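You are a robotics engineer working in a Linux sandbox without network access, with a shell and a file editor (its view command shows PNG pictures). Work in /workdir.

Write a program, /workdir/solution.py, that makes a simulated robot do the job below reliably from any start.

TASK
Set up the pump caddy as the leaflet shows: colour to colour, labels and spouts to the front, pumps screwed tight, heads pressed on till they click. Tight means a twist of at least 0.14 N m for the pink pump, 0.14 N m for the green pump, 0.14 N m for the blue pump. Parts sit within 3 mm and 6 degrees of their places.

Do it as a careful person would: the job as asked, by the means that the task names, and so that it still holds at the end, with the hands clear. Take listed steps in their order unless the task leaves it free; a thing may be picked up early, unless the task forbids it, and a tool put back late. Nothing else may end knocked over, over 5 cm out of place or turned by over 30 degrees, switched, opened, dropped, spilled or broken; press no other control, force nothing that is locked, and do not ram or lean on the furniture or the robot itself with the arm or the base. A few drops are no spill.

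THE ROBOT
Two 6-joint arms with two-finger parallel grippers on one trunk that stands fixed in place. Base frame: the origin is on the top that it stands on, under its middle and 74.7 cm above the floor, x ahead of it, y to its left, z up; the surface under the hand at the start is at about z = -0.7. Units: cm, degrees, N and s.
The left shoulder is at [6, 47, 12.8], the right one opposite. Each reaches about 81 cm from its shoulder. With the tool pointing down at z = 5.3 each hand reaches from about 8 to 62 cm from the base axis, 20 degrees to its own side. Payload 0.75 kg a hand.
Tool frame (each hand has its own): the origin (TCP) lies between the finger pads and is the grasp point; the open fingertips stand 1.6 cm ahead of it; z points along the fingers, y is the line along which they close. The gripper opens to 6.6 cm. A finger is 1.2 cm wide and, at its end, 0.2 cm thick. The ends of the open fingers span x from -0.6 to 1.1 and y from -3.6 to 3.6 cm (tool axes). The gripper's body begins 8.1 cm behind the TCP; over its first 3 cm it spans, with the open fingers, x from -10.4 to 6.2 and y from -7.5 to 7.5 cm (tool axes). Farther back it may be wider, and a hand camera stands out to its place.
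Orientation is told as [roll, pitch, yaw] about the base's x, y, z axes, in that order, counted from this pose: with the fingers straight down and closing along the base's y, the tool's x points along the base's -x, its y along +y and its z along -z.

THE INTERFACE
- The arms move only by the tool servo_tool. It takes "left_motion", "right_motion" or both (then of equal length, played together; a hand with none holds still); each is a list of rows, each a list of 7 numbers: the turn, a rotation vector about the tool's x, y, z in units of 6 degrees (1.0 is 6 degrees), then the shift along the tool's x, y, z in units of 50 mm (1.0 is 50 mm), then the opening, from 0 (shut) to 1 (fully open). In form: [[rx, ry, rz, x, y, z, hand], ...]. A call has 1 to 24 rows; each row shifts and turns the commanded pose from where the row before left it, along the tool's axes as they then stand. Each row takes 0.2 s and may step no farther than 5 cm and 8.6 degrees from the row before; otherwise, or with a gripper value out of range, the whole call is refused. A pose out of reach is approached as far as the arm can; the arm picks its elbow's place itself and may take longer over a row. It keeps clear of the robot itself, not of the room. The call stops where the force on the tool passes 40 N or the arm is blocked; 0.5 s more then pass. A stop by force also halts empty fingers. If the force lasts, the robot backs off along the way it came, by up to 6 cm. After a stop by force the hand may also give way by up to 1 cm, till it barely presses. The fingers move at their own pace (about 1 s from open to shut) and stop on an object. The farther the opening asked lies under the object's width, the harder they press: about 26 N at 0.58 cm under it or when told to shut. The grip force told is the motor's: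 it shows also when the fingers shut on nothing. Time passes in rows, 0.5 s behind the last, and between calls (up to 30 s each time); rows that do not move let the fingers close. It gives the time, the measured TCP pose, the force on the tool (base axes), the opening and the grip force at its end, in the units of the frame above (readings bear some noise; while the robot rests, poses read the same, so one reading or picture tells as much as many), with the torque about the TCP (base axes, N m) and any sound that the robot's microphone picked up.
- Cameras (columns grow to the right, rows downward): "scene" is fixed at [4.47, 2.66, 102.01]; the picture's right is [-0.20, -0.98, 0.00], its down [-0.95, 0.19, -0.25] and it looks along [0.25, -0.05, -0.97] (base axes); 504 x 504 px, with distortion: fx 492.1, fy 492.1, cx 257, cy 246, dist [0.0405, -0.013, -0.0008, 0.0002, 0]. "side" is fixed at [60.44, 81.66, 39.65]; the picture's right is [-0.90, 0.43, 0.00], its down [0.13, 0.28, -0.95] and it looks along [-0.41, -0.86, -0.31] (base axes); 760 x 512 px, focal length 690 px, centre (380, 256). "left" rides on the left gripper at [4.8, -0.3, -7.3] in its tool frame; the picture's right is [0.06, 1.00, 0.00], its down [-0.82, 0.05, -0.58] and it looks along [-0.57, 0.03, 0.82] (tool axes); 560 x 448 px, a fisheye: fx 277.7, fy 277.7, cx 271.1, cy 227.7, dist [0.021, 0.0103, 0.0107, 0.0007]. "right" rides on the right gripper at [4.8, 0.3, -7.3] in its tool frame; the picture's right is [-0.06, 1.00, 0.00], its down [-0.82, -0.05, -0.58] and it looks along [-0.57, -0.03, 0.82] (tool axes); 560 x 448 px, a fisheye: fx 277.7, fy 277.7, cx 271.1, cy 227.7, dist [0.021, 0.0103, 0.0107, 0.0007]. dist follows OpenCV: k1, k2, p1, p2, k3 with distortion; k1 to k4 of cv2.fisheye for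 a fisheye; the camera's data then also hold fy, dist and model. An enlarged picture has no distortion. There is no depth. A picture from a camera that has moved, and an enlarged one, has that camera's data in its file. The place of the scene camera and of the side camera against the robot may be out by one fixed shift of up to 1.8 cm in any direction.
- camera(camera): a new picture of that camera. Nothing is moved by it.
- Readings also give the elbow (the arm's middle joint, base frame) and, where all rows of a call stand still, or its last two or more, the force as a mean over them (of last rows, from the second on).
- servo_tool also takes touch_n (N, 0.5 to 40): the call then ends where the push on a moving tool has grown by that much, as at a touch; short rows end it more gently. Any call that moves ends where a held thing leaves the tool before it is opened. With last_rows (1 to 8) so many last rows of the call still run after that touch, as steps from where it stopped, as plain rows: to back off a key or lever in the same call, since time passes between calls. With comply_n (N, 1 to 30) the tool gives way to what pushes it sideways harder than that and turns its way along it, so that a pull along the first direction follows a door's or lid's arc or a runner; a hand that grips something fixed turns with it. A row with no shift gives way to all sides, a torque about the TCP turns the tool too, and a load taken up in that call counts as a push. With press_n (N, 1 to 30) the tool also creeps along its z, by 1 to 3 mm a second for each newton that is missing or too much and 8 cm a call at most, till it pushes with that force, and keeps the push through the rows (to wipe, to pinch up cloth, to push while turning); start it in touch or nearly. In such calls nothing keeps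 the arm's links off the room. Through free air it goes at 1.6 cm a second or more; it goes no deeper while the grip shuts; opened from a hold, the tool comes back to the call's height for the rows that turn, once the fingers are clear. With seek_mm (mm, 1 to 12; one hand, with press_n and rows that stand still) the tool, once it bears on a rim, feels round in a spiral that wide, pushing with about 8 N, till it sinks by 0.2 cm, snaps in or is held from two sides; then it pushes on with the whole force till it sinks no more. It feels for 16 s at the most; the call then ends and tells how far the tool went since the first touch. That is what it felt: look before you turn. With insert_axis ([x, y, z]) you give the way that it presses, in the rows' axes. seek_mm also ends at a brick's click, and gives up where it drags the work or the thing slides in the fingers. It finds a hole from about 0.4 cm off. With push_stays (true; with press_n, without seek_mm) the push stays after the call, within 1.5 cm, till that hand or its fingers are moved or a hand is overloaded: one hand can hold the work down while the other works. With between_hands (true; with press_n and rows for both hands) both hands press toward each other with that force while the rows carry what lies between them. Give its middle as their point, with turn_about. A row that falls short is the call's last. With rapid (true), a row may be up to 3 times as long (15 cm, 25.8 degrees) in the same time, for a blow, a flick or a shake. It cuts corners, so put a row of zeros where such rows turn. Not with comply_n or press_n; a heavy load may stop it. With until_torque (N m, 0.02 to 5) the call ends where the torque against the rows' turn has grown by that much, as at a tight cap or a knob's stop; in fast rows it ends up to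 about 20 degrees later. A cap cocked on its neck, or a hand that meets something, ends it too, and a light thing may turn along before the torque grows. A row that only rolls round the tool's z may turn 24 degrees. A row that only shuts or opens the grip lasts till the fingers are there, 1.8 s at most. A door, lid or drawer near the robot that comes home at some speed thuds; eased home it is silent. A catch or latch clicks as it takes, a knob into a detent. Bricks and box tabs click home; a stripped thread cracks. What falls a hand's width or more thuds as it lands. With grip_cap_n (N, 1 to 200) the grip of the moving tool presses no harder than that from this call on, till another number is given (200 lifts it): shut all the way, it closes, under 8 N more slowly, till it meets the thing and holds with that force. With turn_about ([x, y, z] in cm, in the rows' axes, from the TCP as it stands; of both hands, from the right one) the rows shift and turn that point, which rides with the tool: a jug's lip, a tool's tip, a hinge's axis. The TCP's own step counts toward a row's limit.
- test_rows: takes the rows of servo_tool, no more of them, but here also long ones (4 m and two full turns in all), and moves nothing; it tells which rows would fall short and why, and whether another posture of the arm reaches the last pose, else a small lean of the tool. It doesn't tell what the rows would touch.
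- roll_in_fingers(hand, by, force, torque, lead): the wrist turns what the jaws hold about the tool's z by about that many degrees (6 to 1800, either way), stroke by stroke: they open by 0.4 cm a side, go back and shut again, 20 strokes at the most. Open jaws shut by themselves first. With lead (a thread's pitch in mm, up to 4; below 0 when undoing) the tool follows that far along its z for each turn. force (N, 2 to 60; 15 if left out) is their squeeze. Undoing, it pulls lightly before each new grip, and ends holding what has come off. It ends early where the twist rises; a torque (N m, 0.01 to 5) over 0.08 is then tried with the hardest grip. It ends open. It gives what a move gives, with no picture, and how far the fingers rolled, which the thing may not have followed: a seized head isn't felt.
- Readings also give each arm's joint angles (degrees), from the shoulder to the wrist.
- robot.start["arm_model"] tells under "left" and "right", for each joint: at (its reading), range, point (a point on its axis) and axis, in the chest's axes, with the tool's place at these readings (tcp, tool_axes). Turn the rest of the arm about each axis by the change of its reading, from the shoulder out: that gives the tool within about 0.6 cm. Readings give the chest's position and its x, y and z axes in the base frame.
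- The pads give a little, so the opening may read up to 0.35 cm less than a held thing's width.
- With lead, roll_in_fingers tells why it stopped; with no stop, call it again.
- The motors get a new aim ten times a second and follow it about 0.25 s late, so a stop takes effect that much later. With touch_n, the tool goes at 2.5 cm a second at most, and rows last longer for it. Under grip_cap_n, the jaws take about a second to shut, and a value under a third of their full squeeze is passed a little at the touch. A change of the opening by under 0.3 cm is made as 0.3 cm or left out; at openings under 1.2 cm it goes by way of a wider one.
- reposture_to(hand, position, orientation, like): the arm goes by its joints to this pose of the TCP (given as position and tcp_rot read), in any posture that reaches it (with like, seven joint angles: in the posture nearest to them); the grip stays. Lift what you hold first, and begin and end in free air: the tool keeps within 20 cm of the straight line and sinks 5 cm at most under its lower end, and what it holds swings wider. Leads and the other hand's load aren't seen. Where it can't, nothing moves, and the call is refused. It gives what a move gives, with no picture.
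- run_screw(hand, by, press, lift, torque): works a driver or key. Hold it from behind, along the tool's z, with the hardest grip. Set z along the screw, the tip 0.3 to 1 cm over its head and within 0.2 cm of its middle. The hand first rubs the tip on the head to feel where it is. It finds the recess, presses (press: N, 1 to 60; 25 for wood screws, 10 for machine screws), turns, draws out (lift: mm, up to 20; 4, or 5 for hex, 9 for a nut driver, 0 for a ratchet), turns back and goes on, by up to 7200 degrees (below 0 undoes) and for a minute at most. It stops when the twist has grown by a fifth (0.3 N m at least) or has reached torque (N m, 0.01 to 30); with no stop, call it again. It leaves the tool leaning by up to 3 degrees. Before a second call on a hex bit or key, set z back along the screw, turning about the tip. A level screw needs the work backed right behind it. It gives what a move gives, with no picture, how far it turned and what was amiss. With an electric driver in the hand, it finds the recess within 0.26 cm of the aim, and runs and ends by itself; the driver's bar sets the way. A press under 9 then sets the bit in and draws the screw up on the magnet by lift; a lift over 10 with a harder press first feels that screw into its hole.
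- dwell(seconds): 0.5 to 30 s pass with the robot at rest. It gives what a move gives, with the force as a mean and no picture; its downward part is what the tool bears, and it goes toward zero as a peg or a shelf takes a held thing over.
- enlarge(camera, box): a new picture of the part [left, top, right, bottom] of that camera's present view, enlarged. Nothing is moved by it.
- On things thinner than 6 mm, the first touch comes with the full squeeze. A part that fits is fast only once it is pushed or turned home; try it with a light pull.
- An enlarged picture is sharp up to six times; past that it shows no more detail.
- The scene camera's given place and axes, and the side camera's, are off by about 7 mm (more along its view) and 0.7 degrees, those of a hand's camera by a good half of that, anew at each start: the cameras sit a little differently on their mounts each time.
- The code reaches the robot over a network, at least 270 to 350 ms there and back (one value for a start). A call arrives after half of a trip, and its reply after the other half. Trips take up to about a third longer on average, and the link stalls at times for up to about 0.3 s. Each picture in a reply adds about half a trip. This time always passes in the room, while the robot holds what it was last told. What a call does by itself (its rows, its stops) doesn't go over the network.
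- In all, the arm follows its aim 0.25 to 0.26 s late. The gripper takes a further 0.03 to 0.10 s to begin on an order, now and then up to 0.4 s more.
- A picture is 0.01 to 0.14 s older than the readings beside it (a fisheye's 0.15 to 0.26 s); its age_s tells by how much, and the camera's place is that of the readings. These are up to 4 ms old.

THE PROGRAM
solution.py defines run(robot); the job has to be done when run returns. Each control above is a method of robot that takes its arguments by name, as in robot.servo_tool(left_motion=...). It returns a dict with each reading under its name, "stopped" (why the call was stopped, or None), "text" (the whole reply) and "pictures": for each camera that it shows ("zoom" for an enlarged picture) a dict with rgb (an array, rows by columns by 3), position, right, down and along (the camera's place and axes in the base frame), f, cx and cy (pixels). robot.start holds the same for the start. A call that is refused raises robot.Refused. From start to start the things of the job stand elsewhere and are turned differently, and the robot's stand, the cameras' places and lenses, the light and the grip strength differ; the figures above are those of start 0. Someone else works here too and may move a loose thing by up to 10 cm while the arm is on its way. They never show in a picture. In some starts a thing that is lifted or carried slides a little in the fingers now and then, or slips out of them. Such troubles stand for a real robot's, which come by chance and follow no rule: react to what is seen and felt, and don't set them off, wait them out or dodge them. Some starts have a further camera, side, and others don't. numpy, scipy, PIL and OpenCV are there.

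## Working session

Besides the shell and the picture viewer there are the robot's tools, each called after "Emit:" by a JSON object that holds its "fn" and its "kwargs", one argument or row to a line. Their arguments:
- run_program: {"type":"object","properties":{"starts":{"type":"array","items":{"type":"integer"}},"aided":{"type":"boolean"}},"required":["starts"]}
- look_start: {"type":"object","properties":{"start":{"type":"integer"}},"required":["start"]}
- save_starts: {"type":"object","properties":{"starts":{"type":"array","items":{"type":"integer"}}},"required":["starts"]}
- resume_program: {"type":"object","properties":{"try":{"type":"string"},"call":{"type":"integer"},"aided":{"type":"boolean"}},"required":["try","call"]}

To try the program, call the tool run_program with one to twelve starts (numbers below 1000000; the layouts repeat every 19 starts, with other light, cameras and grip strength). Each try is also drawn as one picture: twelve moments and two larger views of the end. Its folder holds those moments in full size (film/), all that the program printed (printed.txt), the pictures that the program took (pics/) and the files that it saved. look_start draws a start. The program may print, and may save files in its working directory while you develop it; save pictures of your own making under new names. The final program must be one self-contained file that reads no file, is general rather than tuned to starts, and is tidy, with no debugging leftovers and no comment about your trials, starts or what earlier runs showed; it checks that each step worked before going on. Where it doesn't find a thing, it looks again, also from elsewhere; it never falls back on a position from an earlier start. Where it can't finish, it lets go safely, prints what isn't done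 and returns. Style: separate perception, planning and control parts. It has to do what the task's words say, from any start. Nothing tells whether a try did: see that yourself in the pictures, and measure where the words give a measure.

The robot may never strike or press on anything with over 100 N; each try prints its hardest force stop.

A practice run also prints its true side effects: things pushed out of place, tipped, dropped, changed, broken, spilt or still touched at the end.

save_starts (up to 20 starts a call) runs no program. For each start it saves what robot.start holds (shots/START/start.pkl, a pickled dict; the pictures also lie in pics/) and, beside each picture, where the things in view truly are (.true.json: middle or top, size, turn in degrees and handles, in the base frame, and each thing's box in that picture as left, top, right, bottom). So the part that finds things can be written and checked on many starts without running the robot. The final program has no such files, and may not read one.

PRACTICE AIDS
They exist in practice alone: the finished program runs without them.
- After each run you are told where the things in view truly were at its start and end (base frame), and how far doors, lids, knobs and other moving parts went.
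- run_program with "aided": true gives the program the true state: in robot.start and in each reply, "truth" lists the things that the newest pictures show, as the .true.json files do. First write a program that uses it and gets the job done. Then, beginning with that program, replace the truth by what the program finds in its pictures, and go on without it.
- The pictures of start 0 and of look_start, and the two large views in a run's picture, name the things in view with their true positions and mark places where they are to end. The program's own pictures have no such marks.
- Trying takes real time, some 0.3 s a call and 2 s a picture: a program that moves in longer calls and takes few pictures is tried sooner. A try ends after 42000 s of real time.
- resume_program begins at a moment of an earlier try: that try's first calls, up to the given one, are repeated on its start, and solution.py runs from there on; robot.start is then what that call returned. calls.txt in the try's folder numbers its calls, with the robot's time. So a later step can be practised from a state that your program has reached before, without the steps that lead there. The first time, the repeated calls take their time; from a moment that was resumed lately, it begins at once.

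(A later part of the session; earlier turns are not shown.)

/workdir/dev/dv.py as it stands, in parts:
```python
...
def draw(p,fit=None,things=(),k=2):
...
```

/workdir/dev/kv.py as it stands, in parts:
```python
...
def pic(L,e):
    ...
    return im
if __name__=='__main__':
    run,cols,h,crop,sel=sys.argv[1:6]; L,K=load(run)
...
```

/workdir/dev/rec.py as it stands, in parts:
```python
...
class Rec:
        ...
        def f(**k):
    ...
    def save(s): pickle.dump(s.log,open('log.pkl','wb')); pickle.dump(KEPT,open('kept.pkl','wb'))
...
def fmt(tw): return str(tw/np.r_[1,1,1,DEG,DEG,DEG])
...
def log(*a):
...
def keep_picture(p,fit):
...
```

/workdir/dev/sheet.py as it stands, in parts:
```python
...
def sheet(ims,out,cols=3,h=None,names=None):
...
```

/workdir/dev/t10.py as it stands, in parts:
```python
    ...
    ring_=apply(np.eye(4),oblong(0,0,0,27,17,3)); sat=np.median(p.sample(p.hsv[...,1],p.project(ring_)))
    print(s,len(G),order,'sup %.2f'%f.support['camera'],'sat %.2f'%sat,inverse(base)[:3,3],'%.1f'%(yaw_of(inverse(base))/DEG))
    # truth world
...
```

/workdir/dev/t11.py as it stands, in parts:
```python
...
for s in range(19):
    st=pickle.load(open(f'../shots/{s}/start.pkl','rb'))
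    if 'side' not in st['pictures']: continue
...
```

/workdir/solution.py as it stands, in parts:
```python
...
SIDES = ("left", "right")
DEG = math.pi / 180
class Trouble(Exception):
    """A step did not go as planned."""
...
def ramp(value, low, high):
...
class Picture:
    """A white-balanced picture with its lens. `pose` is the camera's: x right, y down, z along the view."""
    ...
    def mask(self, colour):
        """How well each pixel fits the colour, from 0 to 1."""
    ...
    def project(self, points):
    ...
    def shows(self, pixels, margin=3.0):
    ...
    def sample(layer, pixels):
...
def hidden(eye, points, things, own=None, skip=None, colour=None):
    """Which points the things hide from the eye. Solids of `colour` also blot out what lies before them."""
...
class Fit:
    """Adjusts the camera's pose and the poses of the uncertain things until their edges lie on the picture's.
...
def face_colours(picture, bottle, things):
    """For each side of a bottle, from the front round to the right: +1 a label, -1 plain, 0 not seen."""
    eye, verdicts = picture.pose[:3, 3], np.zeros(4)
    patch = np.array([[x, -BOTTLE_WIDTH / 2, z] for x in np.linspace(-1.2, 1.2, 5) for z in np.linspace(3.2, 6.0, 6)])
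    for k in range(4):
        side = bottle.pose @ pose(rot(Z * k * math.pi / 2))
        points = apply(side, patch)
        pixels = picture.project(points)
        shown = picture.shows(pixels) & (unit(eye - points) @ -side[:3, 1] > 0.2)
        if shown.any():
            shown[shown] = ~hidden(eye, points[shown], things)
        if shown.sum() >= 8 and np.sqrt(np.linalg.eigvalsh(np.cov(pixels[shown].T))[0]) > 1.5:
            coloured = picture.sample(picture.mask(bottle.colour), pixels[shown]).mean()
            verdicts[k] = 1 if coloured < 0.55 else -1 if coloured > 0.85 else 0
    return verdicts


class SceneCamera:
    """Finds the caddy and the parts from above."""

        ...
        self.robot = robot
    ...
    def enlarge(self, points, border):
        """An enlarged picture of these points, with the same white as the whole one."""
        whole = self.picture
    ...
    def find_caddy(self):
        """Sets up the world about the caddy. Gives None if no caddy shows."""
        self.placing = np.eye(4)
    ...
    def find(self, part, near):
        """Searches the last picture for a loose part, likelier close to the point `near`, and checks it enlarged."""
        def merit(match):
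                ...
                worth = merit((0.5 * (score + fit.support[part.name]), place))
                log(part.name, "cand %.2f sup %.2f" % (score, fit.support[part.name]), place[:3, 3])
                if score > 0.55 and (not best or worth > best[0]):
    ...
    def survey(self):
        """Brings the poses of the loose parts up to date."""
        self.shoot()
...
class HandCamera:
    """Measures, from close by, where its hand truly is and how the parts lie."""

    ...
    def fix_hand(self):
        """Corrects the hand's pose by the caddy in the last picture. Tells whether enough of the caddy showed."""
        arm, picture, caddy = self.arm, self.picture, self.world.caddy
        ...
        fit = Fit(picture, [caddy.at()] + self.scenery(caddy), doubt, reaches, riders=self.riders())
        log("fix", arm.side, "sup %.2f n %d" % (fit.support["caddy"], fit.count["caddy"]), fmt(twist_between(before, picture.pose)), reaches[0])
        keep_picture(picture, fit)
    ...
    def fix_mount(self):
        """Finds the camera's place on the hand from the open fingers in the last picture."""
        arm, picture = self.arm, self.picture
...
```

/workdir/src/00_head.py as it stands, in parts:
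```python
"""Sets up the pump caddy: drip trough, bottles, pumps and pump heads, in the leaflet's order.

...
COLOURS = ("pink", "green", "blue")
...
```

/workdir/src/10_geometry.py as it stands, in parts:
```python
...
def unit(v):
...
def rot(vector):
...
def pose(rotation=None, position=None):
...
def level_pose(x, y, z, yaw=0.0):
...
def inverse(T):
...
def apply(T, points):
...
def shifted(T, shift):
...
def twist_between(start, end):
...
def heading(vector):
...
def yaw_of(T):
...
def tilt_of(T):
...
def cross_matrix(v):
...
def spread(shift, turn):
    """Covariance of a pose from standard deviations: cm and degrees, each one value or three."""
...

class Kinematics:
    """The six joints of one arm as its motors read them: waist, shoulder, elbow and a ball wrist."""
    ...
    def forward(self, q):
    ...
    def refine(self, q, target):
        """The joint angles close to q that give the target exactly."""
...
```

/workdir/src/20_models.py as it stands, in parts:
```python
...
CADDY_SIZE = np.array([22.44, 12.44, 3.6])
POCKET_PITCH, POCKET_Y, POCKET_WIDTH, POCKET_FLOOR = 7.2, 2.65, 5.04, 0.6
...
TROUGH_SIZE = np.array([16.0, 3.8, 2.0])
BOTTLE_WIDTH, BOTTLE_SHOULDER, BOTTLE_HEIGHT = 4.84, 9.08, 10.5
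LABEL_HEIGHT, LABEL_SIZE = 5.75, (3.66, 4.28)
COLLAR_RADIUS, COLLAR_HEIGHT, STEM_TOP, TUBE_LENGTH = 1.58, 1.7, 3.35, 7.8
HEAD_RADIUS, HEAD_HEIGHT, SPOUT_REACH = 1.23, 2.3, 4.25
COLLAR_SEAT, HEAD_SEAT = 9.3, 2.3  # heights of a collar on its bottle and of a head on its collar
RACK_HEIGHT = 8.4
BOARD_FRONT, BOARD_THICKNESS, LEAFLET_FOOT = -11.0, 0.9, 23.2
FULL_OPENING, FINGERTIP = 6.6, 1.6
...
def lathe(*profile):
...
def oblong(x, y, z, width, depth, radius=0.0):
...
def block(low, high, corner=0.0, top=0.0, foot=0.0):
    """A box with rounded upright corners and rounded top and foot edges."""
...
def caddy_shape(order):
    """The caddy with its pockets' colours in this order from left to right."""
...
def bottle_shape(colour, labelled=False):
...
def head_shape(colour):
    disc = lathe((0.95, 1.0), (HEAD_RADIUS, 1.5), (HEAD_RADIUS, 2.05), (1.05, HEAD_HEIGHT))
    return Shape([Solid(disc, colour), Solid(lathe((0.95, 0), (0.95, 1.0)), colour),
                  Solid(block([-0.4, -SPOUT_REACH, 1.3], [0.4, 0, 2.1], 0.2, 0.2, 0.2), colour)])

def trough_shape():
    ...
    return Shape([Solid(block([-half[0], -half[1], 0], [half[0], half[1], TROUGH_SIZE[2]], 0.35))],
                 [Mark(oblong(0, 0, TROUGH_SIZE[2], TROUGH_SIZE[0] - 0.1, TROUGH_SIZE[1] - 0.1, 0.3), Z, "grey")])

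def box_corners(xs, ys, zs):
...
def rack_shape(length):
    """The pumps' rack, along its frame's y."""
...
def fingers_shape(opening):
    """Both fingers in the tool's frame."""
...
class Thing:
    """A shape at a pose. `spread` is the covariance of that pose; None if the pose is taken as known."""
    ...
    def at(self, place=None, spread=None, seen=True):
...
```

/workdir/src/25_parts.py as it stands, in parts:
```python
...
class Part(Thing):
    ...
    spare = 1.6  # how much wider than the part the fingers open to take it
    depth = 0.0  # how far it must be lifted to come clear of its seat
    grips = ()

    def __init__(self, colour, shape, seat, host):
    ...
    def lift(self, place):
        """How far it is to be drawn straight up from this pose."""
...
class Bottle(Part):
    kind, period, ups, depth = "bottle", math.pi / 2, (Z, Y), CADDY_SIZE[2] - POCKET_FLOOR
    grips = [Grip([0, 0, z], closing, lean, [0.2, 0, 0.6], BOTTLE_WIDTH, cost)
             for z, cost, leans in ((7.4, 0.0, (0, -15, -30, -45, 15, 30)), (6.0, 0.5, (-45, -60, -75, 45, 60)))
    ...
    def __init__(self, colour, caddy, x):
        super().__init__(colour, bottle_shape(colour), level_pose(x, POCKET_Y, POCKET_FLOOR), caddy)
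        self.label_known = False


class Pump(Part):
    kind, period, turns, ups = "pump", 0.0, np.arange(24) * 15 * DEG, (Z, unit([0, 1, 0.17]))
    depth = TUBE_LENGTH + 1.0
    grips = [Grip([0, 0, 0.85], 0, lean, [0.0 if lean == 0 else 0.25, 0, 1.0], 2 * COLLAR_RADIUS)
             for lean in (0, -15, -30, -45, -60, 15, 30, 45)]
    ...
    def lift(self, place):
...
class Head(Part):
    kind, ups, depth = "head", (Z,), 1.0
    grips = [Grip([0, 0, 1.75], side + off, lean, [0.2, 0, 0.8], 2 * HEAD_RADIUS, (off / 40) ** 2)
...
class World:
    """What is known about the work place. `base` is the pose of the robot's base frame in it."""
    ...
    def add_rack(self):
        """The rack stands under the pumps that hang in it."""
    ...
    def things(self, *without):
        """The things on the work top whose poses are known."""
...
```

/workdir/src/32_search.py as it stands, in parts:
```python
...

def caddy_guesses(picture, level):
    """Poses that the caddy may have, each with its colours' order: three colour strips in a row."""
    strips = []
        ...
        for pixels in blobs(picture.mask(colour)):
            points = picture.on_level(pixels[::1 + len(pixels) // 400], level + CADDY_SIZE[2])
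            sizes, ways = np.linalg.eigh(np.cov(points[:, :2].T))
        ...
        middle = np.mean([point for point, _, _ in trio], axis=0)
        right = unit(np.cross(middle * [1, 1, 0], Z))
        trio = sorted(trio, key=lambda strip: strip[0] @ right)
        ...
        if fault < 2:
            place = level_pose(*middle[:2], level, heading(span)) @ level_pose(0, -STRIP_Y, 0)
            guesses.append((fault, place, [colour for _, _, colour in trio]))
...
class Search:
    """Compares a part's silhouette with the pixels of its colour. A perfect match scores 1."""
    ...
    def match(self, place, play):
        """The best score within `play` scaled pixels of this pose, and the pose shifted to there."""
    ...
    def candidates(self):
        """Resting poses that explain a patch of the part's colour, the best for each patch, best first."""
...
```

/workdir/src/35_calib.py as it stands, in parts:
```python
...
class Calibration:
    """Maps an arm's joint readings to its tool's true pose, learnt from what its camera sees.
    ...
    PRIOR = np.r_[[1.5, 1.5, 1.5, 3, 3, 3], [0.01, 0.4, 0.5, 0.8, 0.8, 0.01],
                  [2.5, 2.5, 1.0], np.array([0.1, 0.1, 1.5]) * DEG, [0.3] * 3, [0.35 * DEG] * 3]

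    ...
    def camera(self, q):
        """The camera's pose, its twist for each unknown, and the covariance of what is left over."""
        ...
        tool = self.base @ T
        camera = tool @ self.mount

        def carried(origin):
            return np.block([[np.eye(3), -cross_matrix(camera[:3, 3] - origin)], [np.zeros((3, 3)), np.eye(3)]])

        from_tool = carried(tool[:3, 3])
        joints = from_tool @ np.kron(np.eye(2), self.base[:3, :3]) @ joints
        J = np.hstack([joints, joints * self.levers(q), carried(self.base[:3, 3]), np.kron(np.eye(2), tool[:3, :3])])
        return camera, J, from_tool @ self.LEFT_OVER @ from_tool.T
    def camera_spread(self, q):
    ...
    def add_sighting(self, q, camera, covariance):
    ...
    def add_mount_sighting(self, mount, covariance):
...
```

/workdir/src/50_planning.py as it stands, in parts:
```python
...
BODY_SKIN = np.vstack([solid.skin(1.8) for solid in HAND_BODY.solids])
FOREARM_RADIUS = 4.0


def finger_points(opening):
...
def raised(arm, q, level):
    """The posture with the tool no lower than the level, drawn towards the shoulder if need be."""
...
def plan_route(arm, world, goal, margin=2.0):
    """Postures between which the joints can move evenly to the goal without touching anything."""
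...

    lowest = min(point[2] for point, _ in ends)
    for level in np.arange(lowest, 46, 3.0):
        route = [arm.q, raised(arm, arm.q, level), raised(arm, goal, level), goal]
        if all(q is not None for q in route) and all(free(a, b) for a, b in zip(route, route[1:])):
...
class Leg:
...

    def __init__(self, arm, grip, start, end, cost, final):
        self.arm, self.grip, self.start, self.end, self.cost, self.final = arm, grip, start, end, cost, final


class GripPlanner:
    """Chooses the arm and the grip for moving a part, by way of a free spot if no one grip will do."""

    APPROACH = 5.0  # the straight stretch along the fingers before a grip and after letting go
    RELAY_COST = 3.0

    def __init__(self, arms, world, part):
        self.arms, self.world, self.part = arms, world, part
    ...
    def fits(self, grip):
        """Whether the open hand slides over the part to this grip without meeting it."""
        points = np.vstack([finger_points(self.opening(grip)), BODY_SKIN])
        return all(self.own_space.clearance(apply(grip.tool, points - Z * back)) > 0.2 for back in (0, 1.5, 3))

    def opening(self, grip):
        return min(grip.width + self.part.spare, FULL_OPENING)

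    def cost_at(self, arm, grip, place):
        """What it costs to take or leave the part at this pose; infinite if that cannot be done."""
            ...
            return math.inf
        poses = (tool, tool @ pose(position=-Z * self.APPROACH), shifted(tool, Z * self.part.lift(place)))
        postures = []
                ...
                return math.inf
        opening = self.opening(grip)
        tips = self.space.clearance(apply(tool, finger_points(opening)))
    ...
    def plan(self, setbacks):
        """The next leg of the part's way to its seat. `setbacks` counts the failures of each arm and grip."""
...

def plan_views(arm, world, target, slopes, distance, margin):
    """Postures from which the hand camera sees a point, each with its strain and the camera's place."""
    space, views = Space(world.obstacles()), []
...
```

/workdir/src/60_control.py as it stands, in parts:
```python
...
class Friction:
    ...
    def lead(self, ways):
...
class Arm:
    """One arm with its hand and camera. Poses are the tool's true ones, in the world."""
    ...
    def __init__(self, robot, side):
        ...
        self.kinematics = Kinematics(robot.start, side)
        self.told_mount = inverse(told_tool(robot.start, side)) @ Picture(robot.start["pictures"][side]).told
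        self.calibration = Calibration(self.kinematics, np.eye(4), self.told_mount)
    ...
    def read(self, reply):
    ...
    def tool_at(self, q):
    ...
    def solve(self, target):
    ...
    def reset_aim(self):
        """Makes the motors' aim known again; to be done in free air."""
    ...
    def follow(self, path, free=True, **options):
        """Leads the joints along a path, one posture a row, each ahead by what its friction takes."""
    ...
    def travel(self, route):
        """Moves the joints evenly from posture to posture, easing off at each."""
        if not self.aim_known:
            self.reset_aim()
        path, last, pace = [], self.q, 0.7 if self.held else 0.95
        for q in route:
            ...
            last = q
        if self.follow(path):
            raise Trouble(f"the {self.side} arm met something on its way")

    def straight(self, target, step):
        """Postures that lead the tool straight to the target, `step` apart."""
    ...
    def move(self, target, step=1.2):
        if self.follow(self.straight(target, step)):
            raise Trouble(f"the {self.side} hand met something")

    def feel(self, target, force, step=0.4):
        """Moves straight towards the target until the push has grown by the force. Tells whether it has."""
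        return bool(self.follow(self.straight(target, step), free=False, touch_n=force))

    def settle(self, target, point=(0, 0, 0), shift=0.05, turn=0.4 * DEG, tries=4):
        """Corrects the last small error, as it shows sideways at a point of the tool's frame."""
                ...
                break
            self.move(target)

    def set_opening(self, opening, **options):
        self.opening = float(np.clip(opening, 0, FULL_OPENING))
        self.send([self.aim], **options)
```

```bash
cd /workdir && python3 - <<'EOF'
def sub(p,pairs):
    s=open(p).read()
    for a,b in pairs:
        assert a in s,(p,a)
        s=s.replace(a,b)
    open(p,'w').write(s)
sub('src/20_models.py',[
("= 1.58, 1.7, 3.35, 7.8","= 1.585, 1.8, 3.39, 7.8"),
("= 1.23, 2.3, 4.25","= 1.25, 2.3, 4.22"),
("RACK_HEIGHT = 8.4","RACK_HEIGHT = 8.45"),
("lathe((0.95, 1.0), (HEAD_RADIUS, 1.5), (HEAD_RADIUS, 2.05), (1.05, HEAD_HEIGHT))","lathe((0.94, 1.04), (HEAD_RADIUS, 1.6), (HEAD_RADIUS, 2.07), (1.05, HEAD_HEIGHT))"),
("lathe((0.95, 0), (0.95, 1.0))","lathe((0.94, 0), (0.94, 1.04))"),
("block([-0.4, -SPOUT_REACH, 1.3], [0.4, 0, 2.1], 0.2, 0.2, 0.2)","block([-0.42, -SPOUT_REACH, 1.33], [0.42, 0, 2.15], 0.27, 0.27, 0.27)"),
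("TROUGH_SIZE[0] - 0.1, TROUGH_SIZE[1] - 0.1, 0.3)","TROUGH_SIZE[0] - 0.07, TROUGH_SIZE[1] - 0.07, 0.34)"),
])
sub('src/10_geometry.py',[
('''class Kinematics:''','''def carrying(origin, point):
    """The matrix that turns a twist about the origin into the same twist about the point."""
    return np.block([[np.eye(3), -cross_matrix(point - origin)], [np.zeros((3, 3)), np.eye(3)]])


def carried(covariance, origin, point, axes=np.eye(3)):
    """The covariance of a pose at the origin, given in those axes, as it shows at a point that rides with it."""
    M = carrying(origin, point) @ np.kron(np.eye(2), axes)
    return M @ covariance @ M.T


class Kinematics:'''),
])
sub('src/35_calib.py',[
('''        camera = tool @ self.mount

        def carried(origin):
            return np.block([[np.eye(3), -cross_matrix(camera[:3, 3] - origin)], [np.zeros((3, 3)), np.eye(3)]])

        from_tool = carried(tool[:3, 3])
''','''        camera = tool @ self.mount
        from_tool, from_base = (carrying(origin[:3, 3], camera[:3, 3]) for origin in (tool, self.base))
'''),
("carried(self.base[:3, 3]), np.kron","from_base, np.kron"),
("[2.5, 2.5, 1.0], np.array([0.1, 0.1, 1.5])","[2.5, 2.5, 1.0], np.array([0.1, 0.1, 1.5])"),
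])
sub('src/32_search.py',[
('''def caddy_guesses(picture, level):
    """Poses that the caddy may have, each with its colours' order: three colour strips in a row."""''',
'''def caddy_guesses(picture, robot_at):
    """Poses that the caddy may have, facing the robot, each with its colours' order: three colour strips in a row."""'''),
("level + CADDY_SIZE[2])","CADDY_SIZE[2])"),
("right = unit(np.cross(middle * [1, 1, 0], Z))","right = unit(np.cross(middle - robot_at, Z))"),
("level_pose(*middle[:2], level, heading(span))","level_pose(*middle[:2], 0, heading(span))"),
])
sub('src/25_parts.py',[
('''    depth = 0.0  # how far it must be lifted to come clear of its seat
''','''    depth = 0.0  # how far it must be lifted to come clear of its seat
    approach = 5.0  # the straight stretch along the fingers before a grip and after letting go
'''),
('''    kind, period, ups, depth = "bottle", math.pi / 2, (Z, Y), CADDY_SIZE[2] - POCKET_FLOOR
''','''    kind, period, ups, depth, approach = "bottle", math.pi / 2, (Z, Y), CADDY_SIZE[2] - POCKET_FLOOR, 6.5
'''),
('''        self.label_known = False
''','''        self.forget_label()

    def forget_label(self):
        self.label_known, self.shape = False, bottle_shape(self.colour)
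        self.sides = np.zeros(4)  # for each side, from the front round to the right: above 0 a label, below 0 plain

    def note_sides(self, verdicts):
        """Takes in what a picture showed of its sides, and turns the pose's front to the label once that is sure."""
        if self.label_known:
            return
        self.sides = self.sides + verdicts
        order = np.argsort(-self.sides)
        if self.sides[order[0]] > max(0, self.sides[order[1]]) or self.sides[order[0]] == 0 > self.sides[order[1]]:
            self.pose = self.pose @ pose(rot(Z * order[0] * math.pi / 2))
            self.label_known, self.shape = True, bottle_shape(self.colour, labelled=True)
'''),
("    depth = TUBE_LENGTH + 1.0\n","    depth = TUBE_LENGTH + BOTTLE_HEIGHT - COLLAR_SEAT\n"),
('''"head", (Z,), 1.0''','''"head", (Z,), STEM_TOP - HEAD_SEAT'''),
])
EOF
cat > src/40_sight.py <<'EOF'


# ======================================================================================
# Perception: the scene camera
# ======================================================================================

def resting_spread(part, place, shift, turn_deg):
    """The covariance of a part's pose as it rests on something."""
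    tilt = 0.3 if tilt_of(place) < 25 * DEG else 2.0
    return carried(spread([shift, shift, 0.15], [tilt, tilt, turn_deg]), apply(place, part.middle), place[:3, 3])


def side_colours(picture, bottle, things):
    """For each side of a bottle, from the front round to the right: +1 a label, -1 plain, 0 not seen."""
    eye, verdicts = picture.pose[:3, 3], np.zeros(4)
    patch = np.array([[x, -BOTTLE_WIDTH / 2, LABEL_HEIGHT + z]
                      for x in np.linspace(-1.2, 1.2, 5) for z in np.linspace(-1.4, 1.4, 6)])
    for k in range(4):
        side = bottle.pose @ pose(rot(Z * k * math.pi / 2))
        points = apply(side, patch)
        pixels = picture.project(points)
        shown = picture.shows(pixels) & (unit(eye - points) @ -side[:3, 1] > 0.3)
        if shown.any():
            shown[shown] = ~hidden(eye, points[shown], things)
        if shown.sum() >= 8 and np.sqrt(np.linalg.eigvalsh(np.cov(pixels[shown].T))[0]) > 1.5:
            coloured = picture.sample(picture.mask(bottle.colour), pixels[shown]).mean()
            log(bottle.name, "side", k, "coloured %.2f facing %.2f" % (coloured, unit(eye - points[0]) @ -side[:3, 1]))
            verdicts[k] = 1 if coloured < 0.35 else -1 if coloured > 0.8 else 0
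    return verdicts


class SceneCamera:
    """Finds the caddy and the parts from above."""

    def __init__(self, robot):
        self.robot = robot
        self.world, self.picture = None, None
        self.placing = np.eye(4)  # from the camera's told pose to its true pose in the world
        self.board_saturation = None

    def shoot(self):
        self.picture = Picture(self.robot.camera(camera="scene")["pictures"]["scene"])
        self.picture.pose = self.placing @ self.picture.told
        return self.picture

    def enlarge(self, points, border):
        """An enlarged picture of these points, with the same white as the whole one."""
        whole = self.picture
        pixels = whole.project(points)
        half = np.ptp(pixels, axis=0).max() / 2 + border * whole.f[0] / whole.pose[2, 3]
        half = np.clip(half, whole.size.min() / 12, whole.size.min() / 2 - 1)
        middle = np.clip((pixels.min(0) + pixels.max(0)) / 2, half, whole.size - 1 - half)
        box = [int(round(value)) for value in (*(middle - half), *(middle + half))]
        data = self.robot.enlarge(camera="scene", box=box)["pictures"]["zoom"]
        same = whole.rgb[box[1]:box[3], box[0]:box[2]].mean((0, 1))
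        picture = Picture(data, data["rgb"].mean((0, 1)) / same)
        picture.pose = self.placing @ picture.told
        return picture

    def find_caddy(self):
        """Sets up the world about the caddy. Gives None if no caddy shows."""
        self.placing = np.eye(4)
        whole = self.shoot()
        for closer in (False, True):
            self.placing, whole.pose = np.eye(4), whole.told
            view = self.enlarge(box_corners((15, 45), (-25, 25), (0,)), 3) if closer else whole
            for place, order in caddy_guesses(view, np.zeros(3))[:3]:
                caddy = Thing("caddy", caddy_shape(order), np.eye(4))
                self.placing = inverse(place)
                whole.pose = self.placing @ whole.told
                near = self.enlarge(caddy.shape.vertices, 3)
                doubt = (carried(spread([0.3, 0.3, 2.0], [0.7, 0.7, 2.0]), np.zeros(3), near.pose[:3, 3]))
                fit = Fit(near, [caddy], doubt)
                log("caddy", fit.support["caddy"])
                if fit.support["caddy"] > 0.55:
                    self.placing = near.pose @ inverse(near.told)
                    whole.pose = self.placing @ whole.told
                    round_it = whole.project(oblong(0, 0, 0, *CADDY_SIZE[:2] + 5, 3))
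                    self.board_saturation = float(np.median(whole.sample(whole.hsv[..., 1], round_it)))
                    self.world = World(order, self.placing)
                    return self.world
        return None

    def search(self, picture, part):
        others = [t for t in self.world.things(part) if t is not self.world.rack]
        return Search(picture, part, others, picture.pose[2, 3], self.board_saturation)

    def still_there(self, part):
        if part.pose is None:
            return False
        score, place = self.search(self.picture, part).match(part.pose, 4)
        return score > 0.62 and np.linalg.norm(place[:3, 3] - part.pose[:3, 3]) < 0.7

    def find(self, part, near):
        """Searches the last picture for a loose part, likelier close to the point `near`, and checks it enlarged."""
        def merit(match):
            return match[0] - 0.003 * np.linalg.norm(match[1][:2, 3] - near[:2])

        if isinstance(part, Bottle):
            part.forget_label()
        best, looked_at = None, []
        for _, guess in sorted(self.search(self.picture, part).candidates(), key=merit, reverse=True)[:5]:
            middle = apply(guess, part.middle)
            if any(np.linalg.norm(middle - point) < 4 for point in looked_at):
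                continue
            looked_at.append(middle)
            picture = self.enlarge(apply(guess, part.shape.vertices), 3)
            for score, place in self.search(picture, part).candidates()[:3]:
                others = [t.at(seen=False) for t in self.world.things(part)]
                fit = Fit(picture, [part.at(place, resting_spread(part, place, 0.2, 4))] + others)
                worth = merit((0.5 * (score + fit.support[part.name]), place))
                log(part.name, "cand %.2f sup %.2f" % (score, fit.support[part.name]), fit.poses[part.name][:3, 3])
                if score > 0.55 and (not best or worth > best[0]):
                    best = worth, fit.poses[part.name], picture
            if best and best[0] > 0.68:
                break
        if not best or best[0] < 0.45:
            part.pose = None
            return False
        part.pose = best[1]
        if isinstance(part, Bottle):
            part.note_sides(side_colours(best[2], part, self.world.things(part)))
        return True

    def survey(self, *doubted):
        """Brings the poses of the loose parts up to date."""
        self.shoot()
        world = self.world
        loose = [p for p in (*world.bottles, *world.heads, *world.pumps, world.trough) if not p.seated]
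        moved = [(p, np.zeros(3) if p.pose is None else p.pose[:3, 3]) for p in loose
                 if p in doubted or not self.still_there(p)]
        for part, _ in moved:
            part.pose = None
        for part, near in moved:
            self.find(part, near)
        if world.rack is None:
            world.add_rack()


# ======================================================================================
# Perception: the hand cameras
# ======================================================================================

class HandCamera:
    """Measures, from close by, where its hand truly is and how the parts lie."""

    HELD_FAST, SLIPPED = spread([0.15, 0.1, 0.15], [0.6, 0.8, 1.0]), spread([0.6, 0.15, 0.6], [2, 10, 6])

    def __init__(self, robot, arm, world):
        self.robot, self.arm, self.world = robot, arm, world
        self.white, self.picture = None, None
        self.doubt = None  # the covariance of the last picture's pose

    def shoot(self):
        arm = self.arm
        data = self.robot.camera(camera=arm.side)["pictures"][arm.side]
        self.picture = Picture(data, self.white)
        arm.q = arm.kinematics.refine(arm.q, self.picture.told @ inverse(arm.told_mount))
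        self.picture.pose = arm.tool @ arm.calibration.mount
        self.doubt = arm.calibration.camera_spread(arm.q)
        return self.picture

    def look(self):
        """Takes a picture and brings the poses of the hand and of its load up to date."""
        self.shoot()
        if self.arm.held:
            self.measure_load()
        return self.fix_hand()

    def riders(self):
        arm = self.arm
        fingers = Thing("fingers", fingers_shape(round(arm.width, 1)), arm.tool, seen=False)
        return [fingers] + ([arm.held.at(arm.load, seen=False)] if arm.held else [])

    def scenery(self, *without):
        return [t.at(seen=False) for t in self.world.things(self.arm.held, *without)]

    def fix_hand(self, seed=np.eye(4)):
        """Corrects the hand's pose by the caddy in the last picture. Tells whether enough of the caddy showed."""
        arm, picture, caddy = self.arm, self.picture, self.world.caddy
        before, picture.pose = picture.pose, seed @ picture.pose
        riders = [t.at(seed @ t.pose) for t in self.riders()]
        fit = Fit(picture, [caddy.at()] + self.scenery(caddy), self.doubt, riders)
        log("fix", arm.side, "sup %.2f n %d" % (fit.support["caddy"], fit.count["caddy"]), fmt(twist_between(before, picture.pose)))
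        keep_picture(picture, fit)
        if fit.support["caddy"] < 0.65 or fit.count["caddy"] < 40:
            picture.pose = before
            return False
        arm.calibration.add_sighting(arm.q, picture.pose, np.linalg.inv(fit.weight - 0.99 * fit.prior_weight))
        arm.correction = picture.pose @ inverse(arm.calibration.camera(arm.q)[0])
        self.doubt = fit.spreads["camera"]
        return True

    def first_fix(self):
        """Like fix_hand, for a hand that may be centimetres from where it is thought to be."""
        guesses = caddy_guesses(self.picture, self.world.base[:3, 3])
        seeds = [inverse(place) for place, _ in guesses if np.linalg.norm(place[:3, 3]) < 12]
        return any(self.fix_hand(seed) for seed in seeds[:2] + [np.eye(4)])

    def fix_mount(self):
        """Finds the camera's place on the hand from the open fingers in the last picture."""
        arm, picture = self.arm, self.picture
        picture.pose = arm.calibration.mount
        fit = Fit(picture, [Thing("fingers", fingers_shape(round(arm.width, 2)), np.eye(4))], spread(0.3, 0.35))
        log("mount", "sup %.2f" % fit.support["fingers"], fmt(twist_between(arm.told_mount, picture.pose)))
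        if fit.support["fingers"] > 0.55:
            arm.calibration.add_mount_sighting(picture.pose, fit.spreads["camera"] + spread(0.03, 0.05))
        picture.pose = arm.tool @ arm.calibration.mount

    def measure(self, part, tries):
        """Fits a part from each (pose, covariance); a later try has to be clearly better. Gives pose and support."""
        others = [t for t in self.scenery(part) + self.riders() if t.name != part.name]
        best = None
        for place, doubt in tries:
            fit = Fit(self.picture, [part.at(place, doubt)] + others, spacing=4.0)
            support = fit.support[part.name] if fit.count[part.name] > 12 else 0.0
            log("measure", part.name, "sup %.2f n %d" % (support, fit.count[part.name]), fmt(twist_between(tries[0][0], fit.poses[part.name])), "at", fit.poses[part.name][:3, 3])
            if not best or support > best[1] + 0.08:
                best, kept = (fit.poses[part.name], support), fit
            if best[1] > 0.85:
                break
        keep_picture(self.picture, kept)
        return best

    def locate(self, part, place, shift=0.3, turn_deg=3.0):
        """The pose of a part that rests near `place`; None if it does not show there."""
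        seen_from = carried(self.doubt, self.picture.pose[:3, 3], place[:3, 3])
        found, support = self.measure(part, [(place, resting_spread(part, place, k * shift, k * turn_deg) + seen_from)
                                             for k in (1, 3)])
        return found if support > 0.55 else None

    def measure_load(self):
        arm = self.arm
        tool, load = arm.tool, arm.load
        found, support = self.measure(arm.held, [(load, carried(doubt, tool[:3, 3], load[:3, 3], tool[:3, :3]))
                                                 for doubt in (self.HELD_FAST, self.SLIPPED)])
        if support > 0.45:
            arm.hold = inverse(tool) @ found
        return support > 0.45

    def read_label(self, bottle):
        bottle.note_sides(side_colours(self.picture, bottle, self.scenery(bottle) + self.riders()))
EOF
python3 - <<'EOF'
def sub(p,pairs):
    s=open(p).read()
    for a,b in pairs:
        assert a in s,(p,a)
        s=s.replace(a,b)
    open(p,'w').write(s)
sub('/workdir/src/50_planning.py',[
('''    lowest = min(point[2] for point, _ in ends)
    for level in np.arange(lowest, 46, 3.0):
''','''    levels = np.arange(min(point[2] for point, _ in ends), 46, 3.0)
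    if np.linalg.norm((ends[0][0] - ends[1][0])[:2]) > 9:  # go over the tallest loose part, wherever it may have been put
        points = finger_points(arm.width) if load is None else load
        high = SAFE_LEVEL - min((points @ arm.tool_at(q)[2, :3]).min() for q in (arm.q, goal))
        levels = np.r_[np.arange(high, 46, 3.0), levels[levels < high][::-1]]
    for level in levels:
'''),
("FOREARM_RADIUS = 4.0\n","FOREARM_RADIUS = 4.0\nSAFE_LEVEL = BOTTLE_HEIGHT + 2.5\n"),
('''    def __init__(self, arm, grip, start, end, cost, final):
        self.arm, self.grip, self.start, self.end, self.cost, self.final = arm, grip, start, end, cost, final
''','''    def __init__(self, arm, grip, start, end, cost, final):
        self.arm, self.grip, self.start, self.end, self.cost, self.final = arm, grip, start, end, cost, final


def opening_for(part, grip):
    return min(grip.width + part.spare, FULL_OPENING)


def backed(tool, distance):
    return tool @ pose(position=-Z * distance)
'''),
("    APPROACH = 5.0  # the straight stretch along the fingers before a grip and after letting go\n",""),
("finger_points(self.opening(grip))","finger_points(opening_for(self.part, grip))"),
('''    def opening(self, grip):
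        return min(grip.width + self.part.spare, FULL_OPENING)

''',''),
("tool @ pose(position=-Z * self.APPROACH)","backed(tool, self.part.approach)"),
("opening = self.opening(grip)","opening = opening_for(self.part, grip)"),
("def plan_views(arm, world, target, slopes, distance, margin):\n    \"\"\"Postures from which the hand camera sees a point, each with its strain and the camera's place.\"\"\"",
 "def plan_views(arm, world, target, slopes, distance, margin):\n    \"\"\"Postures from which the hand camera sees a point, as (strain, posture, the camera's place), easiest first.\"\"\""),
])
sub('/workdir/src/60_control.py',[
('''        if not self.aim_known:
            self.reset_aim()
        path, last''','''        if not self.aim_known:
            self.reset_aim()
        path, last'''),
('''        if self.follow(path):
            raise Trouble(f"the {self.side} arm met something on its way")
''','''        stopped = self.follow(path)
        if stopped:
            raise Trouble(f"the {self.side} arm was stopped on its way: {stopped}")
'''),
('''        if self.follow(self.straight(target, step)):
            raise Trouble(f"the {self.side} hand met something")
''','''        stopped = self.follow(self.straight(target, step))
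        if stopped:
            raise Trouble(f"the {self.side} hand was stopped: {stopped}")
'''),
('''        return bool(self.follow(self.straight(target, step), free=False, touch_n=force))
''','''        stopped = self.follow(self.straight(target, step), free=False, touch_n=force)
        log("feel", force, "left", fmt(twist_between(self.tool, target)), "F", self.force, "w", self.width, (stopped or "")[:60], self.reply.get("sound", ""))
        return bool(stopped)
'''),
('''            self.move(target)

    def set_opening''','''            self.move(target)
        log("settled", fmt(twist_between(self.tool, target)), apply(target, point) - apply(self.tool, point))

    def roll(self, **options):
        """Turns what lies between the fingers, stroke by stroke; the fingers end open."""
        self.read(self.robot.roll_in_fingers(hand=self.side, **options))
        self.opening = self.width
        self.aim, self.aim_known = self.kinematics.forward(self.q + self.friction.lead(0)), False
        return self.reply["text"]

    def set_opening'''),
])
EOF
cat > src/70_task.py <<'EOF'


# ======================================================================================
# The job
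# ======================================================================================

PARKED = np.array([-24.0, -25.0, 105.0, 0.0, 100.0, -24.0])  # each arm beside its own shoulder, out of the view


class Job:
    def __init__(self, robot):
        self.robot = robot
        self.arms = [Arm(robot, side) for side in SIDES]
        self.scene = SceneCamera(robot)
        self.world, self.eyes = None, {}

    # ---- getting about

    def go(self, arm, goal, margin=2.0):
        """Brings an arm to a posture, with the other arm out of the way."""
        if goal is None:
            raise Trouble(f"the {arm.side} arm cannot reach there")
        for other in self.arms:
            if other is not arm and goal is not PARKED:
                self.park(other)
        arm.travel(plan_route(arm, self.world, goal, margin))
        arm.correction = np.eye(4)

    def park(self, arm):
        if abs(arm.q - PARKED).max() > 8:
            self.go(arm, PARKED)

    def survey(self, *doubted):
        for arm in self.arms:
            self.park(arm)
        self.scene.survey(*doubted)

    # ---- getting ready

    def prepare(self):
        for arm in self.arms:
            arm.travel([raised(arm, arm.q, 26), PARKED])
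        self.world = self.scene.find_caddy()
        if self.world is None:
            raise Trouble("the caddy is not to be seen")
        self.scene.survey()
        for arm in self.arms:
            arm.calibration = Calibration(arm.kinematics, self.world.base, arm.told_mount)
            self.eyes[arm] = HandCamera(self.robot, arm, self.world)
        for arm in self.arms:
            arm.calibration = Calibration(arm.kinematics, self.world.base, arm.told_mount)
            self.calibrate(arm)
            self.world.base = arm.calibration.base

    def calibrate(self, arm):
        """Looks at the caddy from postures as unlike as may be, to learn how the arm's readings err."""
        eye, used, good = self.eyes[arm], [], 0
        while good < 6 and len(used) < 10:
            first = good == 0
            views = plan_views(arm, self.world, CADDY_SIZE * Z, (15, 30) if first else (10, 28, 45, 60),
                               27 if first else 21, 3.9 if first else 2.5)
            if not views:
                break
            q = max(views, key=lambda view: min([np.linalg.norm(view[1] - q) for q in used] + [90]) - 30 * view[0])[1]
            used.append(q)
            self.go(arm, q, 3.5 if first else 2.0)
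            picture = eye.shoot()
            if first:
                eye.fix_mount()
            if eye.first_fix() if first else eye.fix_hand():
                good += 1
                eye.white = picture.white if eye.white is None else eye.white
        log("calib", arm.calibration.values[:12], arm.calibration.values[12:18], arm.calibration.values[18:])
        if good < 2:
            raise Trouble(f"the {arm.side} hand's camera does not make out the caddy")

    def find_label(self, bottle):
        """Looks at the sides of a standing bottle until it is known which one bears the label."""
        tried = []
        while not bottle.label_known and len(tried) < 5:
            middle = apply(bottle.pose, LABEL_HEIGHT * Z)
            unseen = [bottle.pose[:3, :3] @ rot(Z * k * math.pi / 2) @ -Y for k in np.flatnonzero(bottle.sides >= 0)]
            others = self.world.things(bottle)

            def gain(eye):
                if any(np.linalg.norm(eye - point) < 6 for point in tried):
                    return 0
                points = np.array([middle + normal * BOTTLE_WIDTH / 2 for normal in unseen])
                return (ramp((unit(eye - points) * unseen).sum(1), 0.3, 0.5) * ~hidden(eye, points, others)).sum()

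            views = [(gain(eye) - 0.3 * cost - 0.2 * (abs(arm.q - PARKED).max() < 8), arm, q, eye) for arm in self.arms
                     for cost, q, eye in plan_views(arm, self.world, middle, (40, 52, 64), 20, 2.5) if gain(eye) > 0.5]
            if not views:
                return
            _, arm, q, point = max(views, key=lambda view: view[0])
            tried.append(point)
            self.go(arm, q)
            self.eyes[arm].look()
            bottle.pose = self.sighted(arm, bottle, bottle.pose)
            self.eyes[arm].read_label(bottle)

    def sighted(self, arm, part, place):
        place = self.eyes[arm].locate(part, place)
        if place is None:
            raise Trouble(f"the {part.name} is not where it was")
        return place

    # ---- moving a part

    def close_in(self, arm, part, grip, place):
        """Brings the open fingers round a resting part, looking on the way. Gives the part's pose."""
        arm.opening = opening_for(part, grip)
        self.go(arm, arm.solve(backed(place @ grip.tool, part.approach)))
        for distance in (part.approach - 1.5, 0.8):
            self.eyes[arm].look()
            part.pose = place = self.sighted(arm, part, place)
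            if distance > 1:
                arm.move(backed(place @ grip.tool, distance))
        for _ in range(2):
            if not arm.feel(place @ grip.tool, 12, step=0.5):
                break
        if np.linalg.norm(twist_between(arm.tool, place @ grip.tool)[:3]) > 0.6:
            raise Trouble(f"the fingers met something on their way to the {part.name}")
        arm.settle(place @ grip.tool, shift=0.1, turn=1.0 * DEG, tries=2)
        return place

    def take(self, part, leg):
        arm = leg.arm
        place = self.close_in(arm, part, leg.grip, leg.start)
        arm.set_opening(0)
        log("gripped", part.name, arm.width, arm.reply[arm.side + "_grip_force"])
        if abs(arm.width + 0.15 - leg.grip.width) > 0.5:
            raise Trouble(f"the fingers did not close on the {part.name}")
        arm.held, arm.hold = part, inverse(arm.tool) @ place
        self.eyes[arm].look()
        arm.move(shifted(arm.tool, Z * part.lift(place)))

    def hover(self, arm, end, height):
        """Holds the load right over its goal."""
        target = shifted(end, Z * height) @ inverse(arm.hold)
        arm.move(target)
        tip = apply(arm.hold, Z * arm.held.shape.vertices[:, 2].min())
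        arm.settle(target, tip)

    def lower(self, arm, end, force, beyond=0.4):
        """Lowers the load towards its goal until it bears. Gives how far it stays above the goal."""
        arm.feel(shifted(end, -Z * beyond) @ inverse(arm.hold), force)
        return arm.load[2, 3] - end[2, 3]

    def let_go(self, arm, grip):
        part = arm.held
        part.pose = arm.load
        arm.held = None
        arm.set_opening(opening_for(part, grip))
        arm.move(backed(arm.tool, part.approach))

    def set_down(self, part, leg):
        """Leaves the load on a free spot."""
        arm = leg.arm
        self.go(arm, arm.solve(shifted(leg.end, Z * 3) @ inverse(arm.hold)))
        self.eyes[arm].look()
        self.hover(arm, leg.end, 1.2)
        for _ in range(3):
            if self.lower(arm, leg.end, 8, beyond=0.9) < 0.5:
                break
        self.let_go(arm, leg.grip)
        self.eyes[arm].look()
        part.pose = self.sighted(arm, part, leg.end)

    def insert(self, part, leg):
        arm, eye = leg.arm, self.eyes[leg.arm]
        turn = inverse(part.seat) @ leg.end
        self.go(arm, arm.solve(shifted(leg.end, Z * (part.depth + 3)) @ inverse(arm.hold)))
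        eye.look()
        if isinstance(part.host, Part):
            part.host.pose = eye.locate(part.host, part.host.pose, 0.1, 1.0)
        end = part.seat @ turn
        for attempt in range(4):
            self.hover(arm, end, part.depth + 1.0)
            eye.look()
            self.hover(arm, end, part.depth + 0.4)
            if isinstance(part, Pump):
                self.hover(arm, end, 4.0)
                eye.look()
                self.hover(arm, end, 1.8)
            gap = self.lower(arm, end, 8, 1.5)
            log("gap", gap)
            eye.look()
            gap = self.lower(arm, end, 12 if not isinstance(part, Head) else 30, 1.5)
            log("gap", gap, arm.reply["text"][-300:])
            eye.look()
            if gap < part.depth - 0.6 or isinstance(part, Head):
                break
        self.let_go(arm, leg.grip)
        eye.look()
        eye.locate(part, part.pose, 0.3, 2.0)
        part.seated = True

    def screw(self, pump):
        planner = GripPlanner(self.arms, self.world, pump)
        options = [(planner.cost_at(arm, pump.grips[0], way) + abs(arm.solve(way @ pump.grips[0].tool)[5]) / 90, arm, way) for arm in self.arms for way in [level_pose(*pump.pose[:3, 3], t) for t in pump.turns] if arm.solve(way @ pump.grips[0].tool) is not None]
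        cost, arm, way = min(options, key=lambda o: o[0])
        log("screw", arm.side, cost)
        self.close_in(arm, pump, pump.grips[0], way)
        for k in range(3):
            log(arm.roll(by=720, force=15, torque=0.2, lead=3.0))
            self.eyes[arm].look()
            found = self.eyes[arm].locate(pump, pump.pose)
            pump.pose = pump.pose if found is None else found
            if "tight" in arm.reply["text"] or "rose" in arm.reply["text"]:
                break
        arm.move(backed(arm.tool, pump.approach))

    def install(self, part):
        setbacks = {}
        for _ in range(4):
            if isinstance(part, Bottle) and part.upright:
                self.find_label(part)
            leg = GripPlanner(self.arms, self.world, part).plan(setbacks)
            log("LEG", part.name, leg.arm.side, "lean", leg.grip.lean, "at", leg.grip.point, "cost %.2f" % leg.cost, leg.final, leg.end[:3, 3])
            self.take(part, leg)
            if not leg.final:
                self.set_down(part, leg)
                continue
            self.insert(part, leg)
            if isinstance(part, Pump):
                self.screw(part)
            return
EOF
cat > dev/exp_job.py <<'EOF'
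import traceback
def run(robot):
    rb=Rec(robot)
    try:
        job=Job(rb); job.prepare(); W=job.world
        for p in W.parts: log(p.name,None if p.pose is None else (p.pose[:3,3],round(yaw_of(p.pose)/DEG)),getattr(p,'sides',''))
        for p in W.parts:
            for k in range(2):
                try: job.install(p); break
                except Trouble as t:
                    log('TROUBLE',t)
                    if any(a.held for a in job.arms): raise
                    for a in job.arms:
                        if abs(a.q-PARKED).max()>8: a.set_opening(6.6); a.move(backed(a.tool,3))
                    job.survey(p)
        job.survey()
    except Exception: log(traceback.format_exc()); print(traceback.format_exc()[-600:])
    finally: rb.save()
EOF
python3 dev/build.py dev/rec.py dev/exp_job.py && python3 -c "import ast;ast.parse(open('solution.py').read())"; cat dev/t10.py
```

```text
from dv import *
NAMES={'pink bottle':'pink shampoo bottle','green bottle':'green conditioner bottle','blue bottle':'blue body wash bottle','trough':'drip trough'}
def tname(n): return NAMES.get(n) or (n if n.endswith('pump') else n.replace('head','pump head'))
ims=[]
for s in range(12):
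    L=pickle.load(open(f'../runs/007_start{s}/log.pkl','rb')); o=[o for n,k,o in L if n=='camera'][0]
    truth={t['name']:t for t in o['truth']}; p=Picture(o['pictures']['scene']); t0=time.time()
    G=caddy_guesses(p,0.3); place,order=G[0]
    caddy=Thing('caddy',caddy_shape(order),np.eye(4)); p.pose=inverse(place)@p.told
    f=Fit(p,[caddy],spread([2,2,2],[0.7,0.7,3]),reaches=(4,2.5,2),spacing=3)
    base=p.pose@inverse(p.told)
    ring_=apply(np.eye(4),oblong(0,0,0,27,17,3)); sat=np.median(p.sample(p.hsv[...,1],p.project(ring_)))
    print(s,len(G),order,'sup %.2f'%f.support['camera'],'sat %.2f'%sat,inverse(base)[:3,3],'%.1f'%(yaw_of(inverse(base))/DEG))
    # truth world
    tp=truth['blue pump']; yaw=tp['yaw']; W=level_pose(0,0,0,yaw*DEG); 
    known=[caddy,Thing('leaflet',leaflet_shape(),np.eye(4))]; out=[]; off=None
    for part in [Bottle(c) for c in COLOURS]+[Pump(c) for c in COLOURS]+[Head(c) for c in COLOURS]+[Trough()]:
        S=Search(p,part,known,p.pose[2,3],sat); C=S.candidates()
        if not C: out.append(part.name+' NONE'); continue
        part.pose=C[0][1]; known.append(part); t=truth[tname(part.name)]
        v=part.shape.vertices; c=apply(inverse(base)@part.pose,(v.min(0)+v.max(0))/2)-t['centre']
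        if off is None: off=c
        dy=wrap(yaw_of(inverse(base)@part.pose)-t['yaw']*DEG,part.period or 1e-9)/DEG
        out.append('%s %.2f/%.2f e%.1f y%.0f'%(part.name[0]+part.kind[0],C[0][0],C[1][0] if len(C)>1 else 0,np.linalg.norm((c-off)[:2]),dy))
    print('   ',' | '.join(out),'%.1fs'%(time.time()-t0)); ims.append(draw(p,None,known,k=2)[100:800,:])
sheet(ims,'../v/a.png',3,420)
```

```bash
cd /workdir/dev && cat > plan_test.py <<'EOF'
from dv import *
NAMES={'pink bottle':'pink shampoo bottle','green bottle':'green conditioner bottle','blue bottle':'blue body wash bottle','trough':'drip trough'}
def tname(n): return NAMES.get(n) or (n if n.endswith('pump') else n.replace('head','pump head'))
class FakeRobot:
    def __init__(s,start): s.start=start
def setup(s):
    start=pickle.load(open(f'../shots/{s}/start.pkl','rb')); T={}
    for f in glob.glob(f'../shots/{s}/pics/*.true.json'):
        for t in json.load(open(f))['things']: T[t['name']]=t
    c=T['pump caddy']; C=level_pose(*c['centre'][:2],c['centre'][2]-1.8,c['yaw']*DEG); W=World(COLOURS,inverse(C))
    for p in W.parts:
        t=T.get(tname(p.name))
        if t is None: print('missing',p.name); continue
        R=rot(Z*t['yaw']*DEG)
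        if t['tilt']>45: R=R@rot(X*math.pi/2)
        v=p.shape.vertices; p.pose=W.base@pose(R,t['centre']-R@((v.min(0)+v.max(0))/2))
    W.add_rack(); arms=[Arm(FakeRobot(start),side) for side in SIDES]
    for a in arms: a.calibration=Calibration(a.kinematics,W.base,a.told_mount); a.q=PARKED.copy()
    return W,arms
if __name__=='__main__':
  for s in map(int,sys.argv[1:]):
    W,arms=setup(s); out=[]; t0=time.time()
    for p in W.parts:
        if p.pose is None: p.pose=p.seat; p.seated=True; continue
        txt=p.name[0]+p.kind[0]+':'
        for k in range(3):
            try: leg=GripPlanner(arms,W,p).plan({})
            except Trouble as t: txt+='FAIL'; break
            txt+='%s%d/%.1f%s'%(leg.arm.side[0].upper(),leg.grip.lean,leg.cost,'' if leg.final else '>(%d,%d)'%tuple(leg.end[:2,3])); p.pose=leg.end
            if leg.final: break
        p.pose=p.seat; p.seated=True; out.append(txt)
    print(s,' '.join(out),'%.0fs'%(time.time()-t0),flush=True)
EOF
(timeout 550 python3 plan_test.py 0 1 2 3 4 5 6 7 8 9 > /tmp/a.txt 2>&1 & timeout 550 python3 plan_test.py 10 11 12 13 14 15 16 17 18 > /tmp/b.txt 2>&1; wait); cat /tmp/a.txt /tmp/b.txt
```

```text
0 tt:R0/0.3 pb:L0/0.0 gb:L-15/0.3 bb:FAIL pp:R15/1.2 gp:R0/0.3 bp:R0/0.3 ph:FAIL gh:R15/2.3 bh:R15/1.7 4s
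Traceback (most recent call last):
  File "/workdir/dev/plan_test.py", line 22, in <module>
    W,arms=setup(s); out=[]; t0=time.time()
           ~~~~~^^^
  File "/workdir/dev/plan_test.py", line 10, in setup
    c=T['pump caddy']; C=level_pose(*c['centre'][:2],c['centre'][2]-1.8,c['yaw']*DEG); W=World(COLOURS,inverse(C))
      ~^^^^^^^^^^^^^^
KeyError: 'pump caddy'
10 tt:R0/0.3 pb:L-15/0.3 gb:R-15/0.3 bb:L-30/4.2>(12,-16)R0/0.0 pp:R0/0.5 gp:R0/0.3 bp:R0/0.3 ph:FAIL gh:R15/2.2 bh:R15/1.6 5s
11 tt:R0/0.3 pb:L0/0.1 gb:L-15/0.3 bb:L-30/2.3 pp:R15/1.1 gp:R0/0.3 bp:R0/0.3 ph:R-15/2.0 gh:R0/0.6 bh:R15/1.6 4s
Traceback (most recent call last):
  File "/workdir/dev/plan_test.py", line 22, in <module>
    W,arms=setup(s); out=[]; t0=time.time()
           ~~~~~^^^
  File "/workdir/dev/plan_test.py", line 10, in setup
    c=T['pump caddy']; C=level_pose(*c['centre'][:2],c['centre'][2]-1.8,c['yaw']*DEG); W=World(COLOURS,inverse(C))
      ~^^^^^^^^^^^^^^
KeyError: 'pump caddy'
```

```bash
cd /workdir/dev && ls ../runs/010_start0/film | head -30; cat > t17.py <<'EOF'
from kv import *
L,K=load('010_start0')
ims=[]
for c in (80,100,111,98,89,109):
    e=[e for e in K if e['call']==c][-1]; p=pic(L,e)
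    ims.append(draw(p,None,[Thing('r',rack_shape(21),level_pose(25.5,4.05,0))],k=1))
sheet(ims,'/workdir/v/a.png',3,0)
EOF
python3 t17.py
```

```text
00_0s.png
01_12s.png
02_26s.png
03_59s.png
04_79s.png
05_96s.png
06_118s.png
07_145s.png
08_172s.png
09_228s.png
10_274s.png
11_309s.png
```

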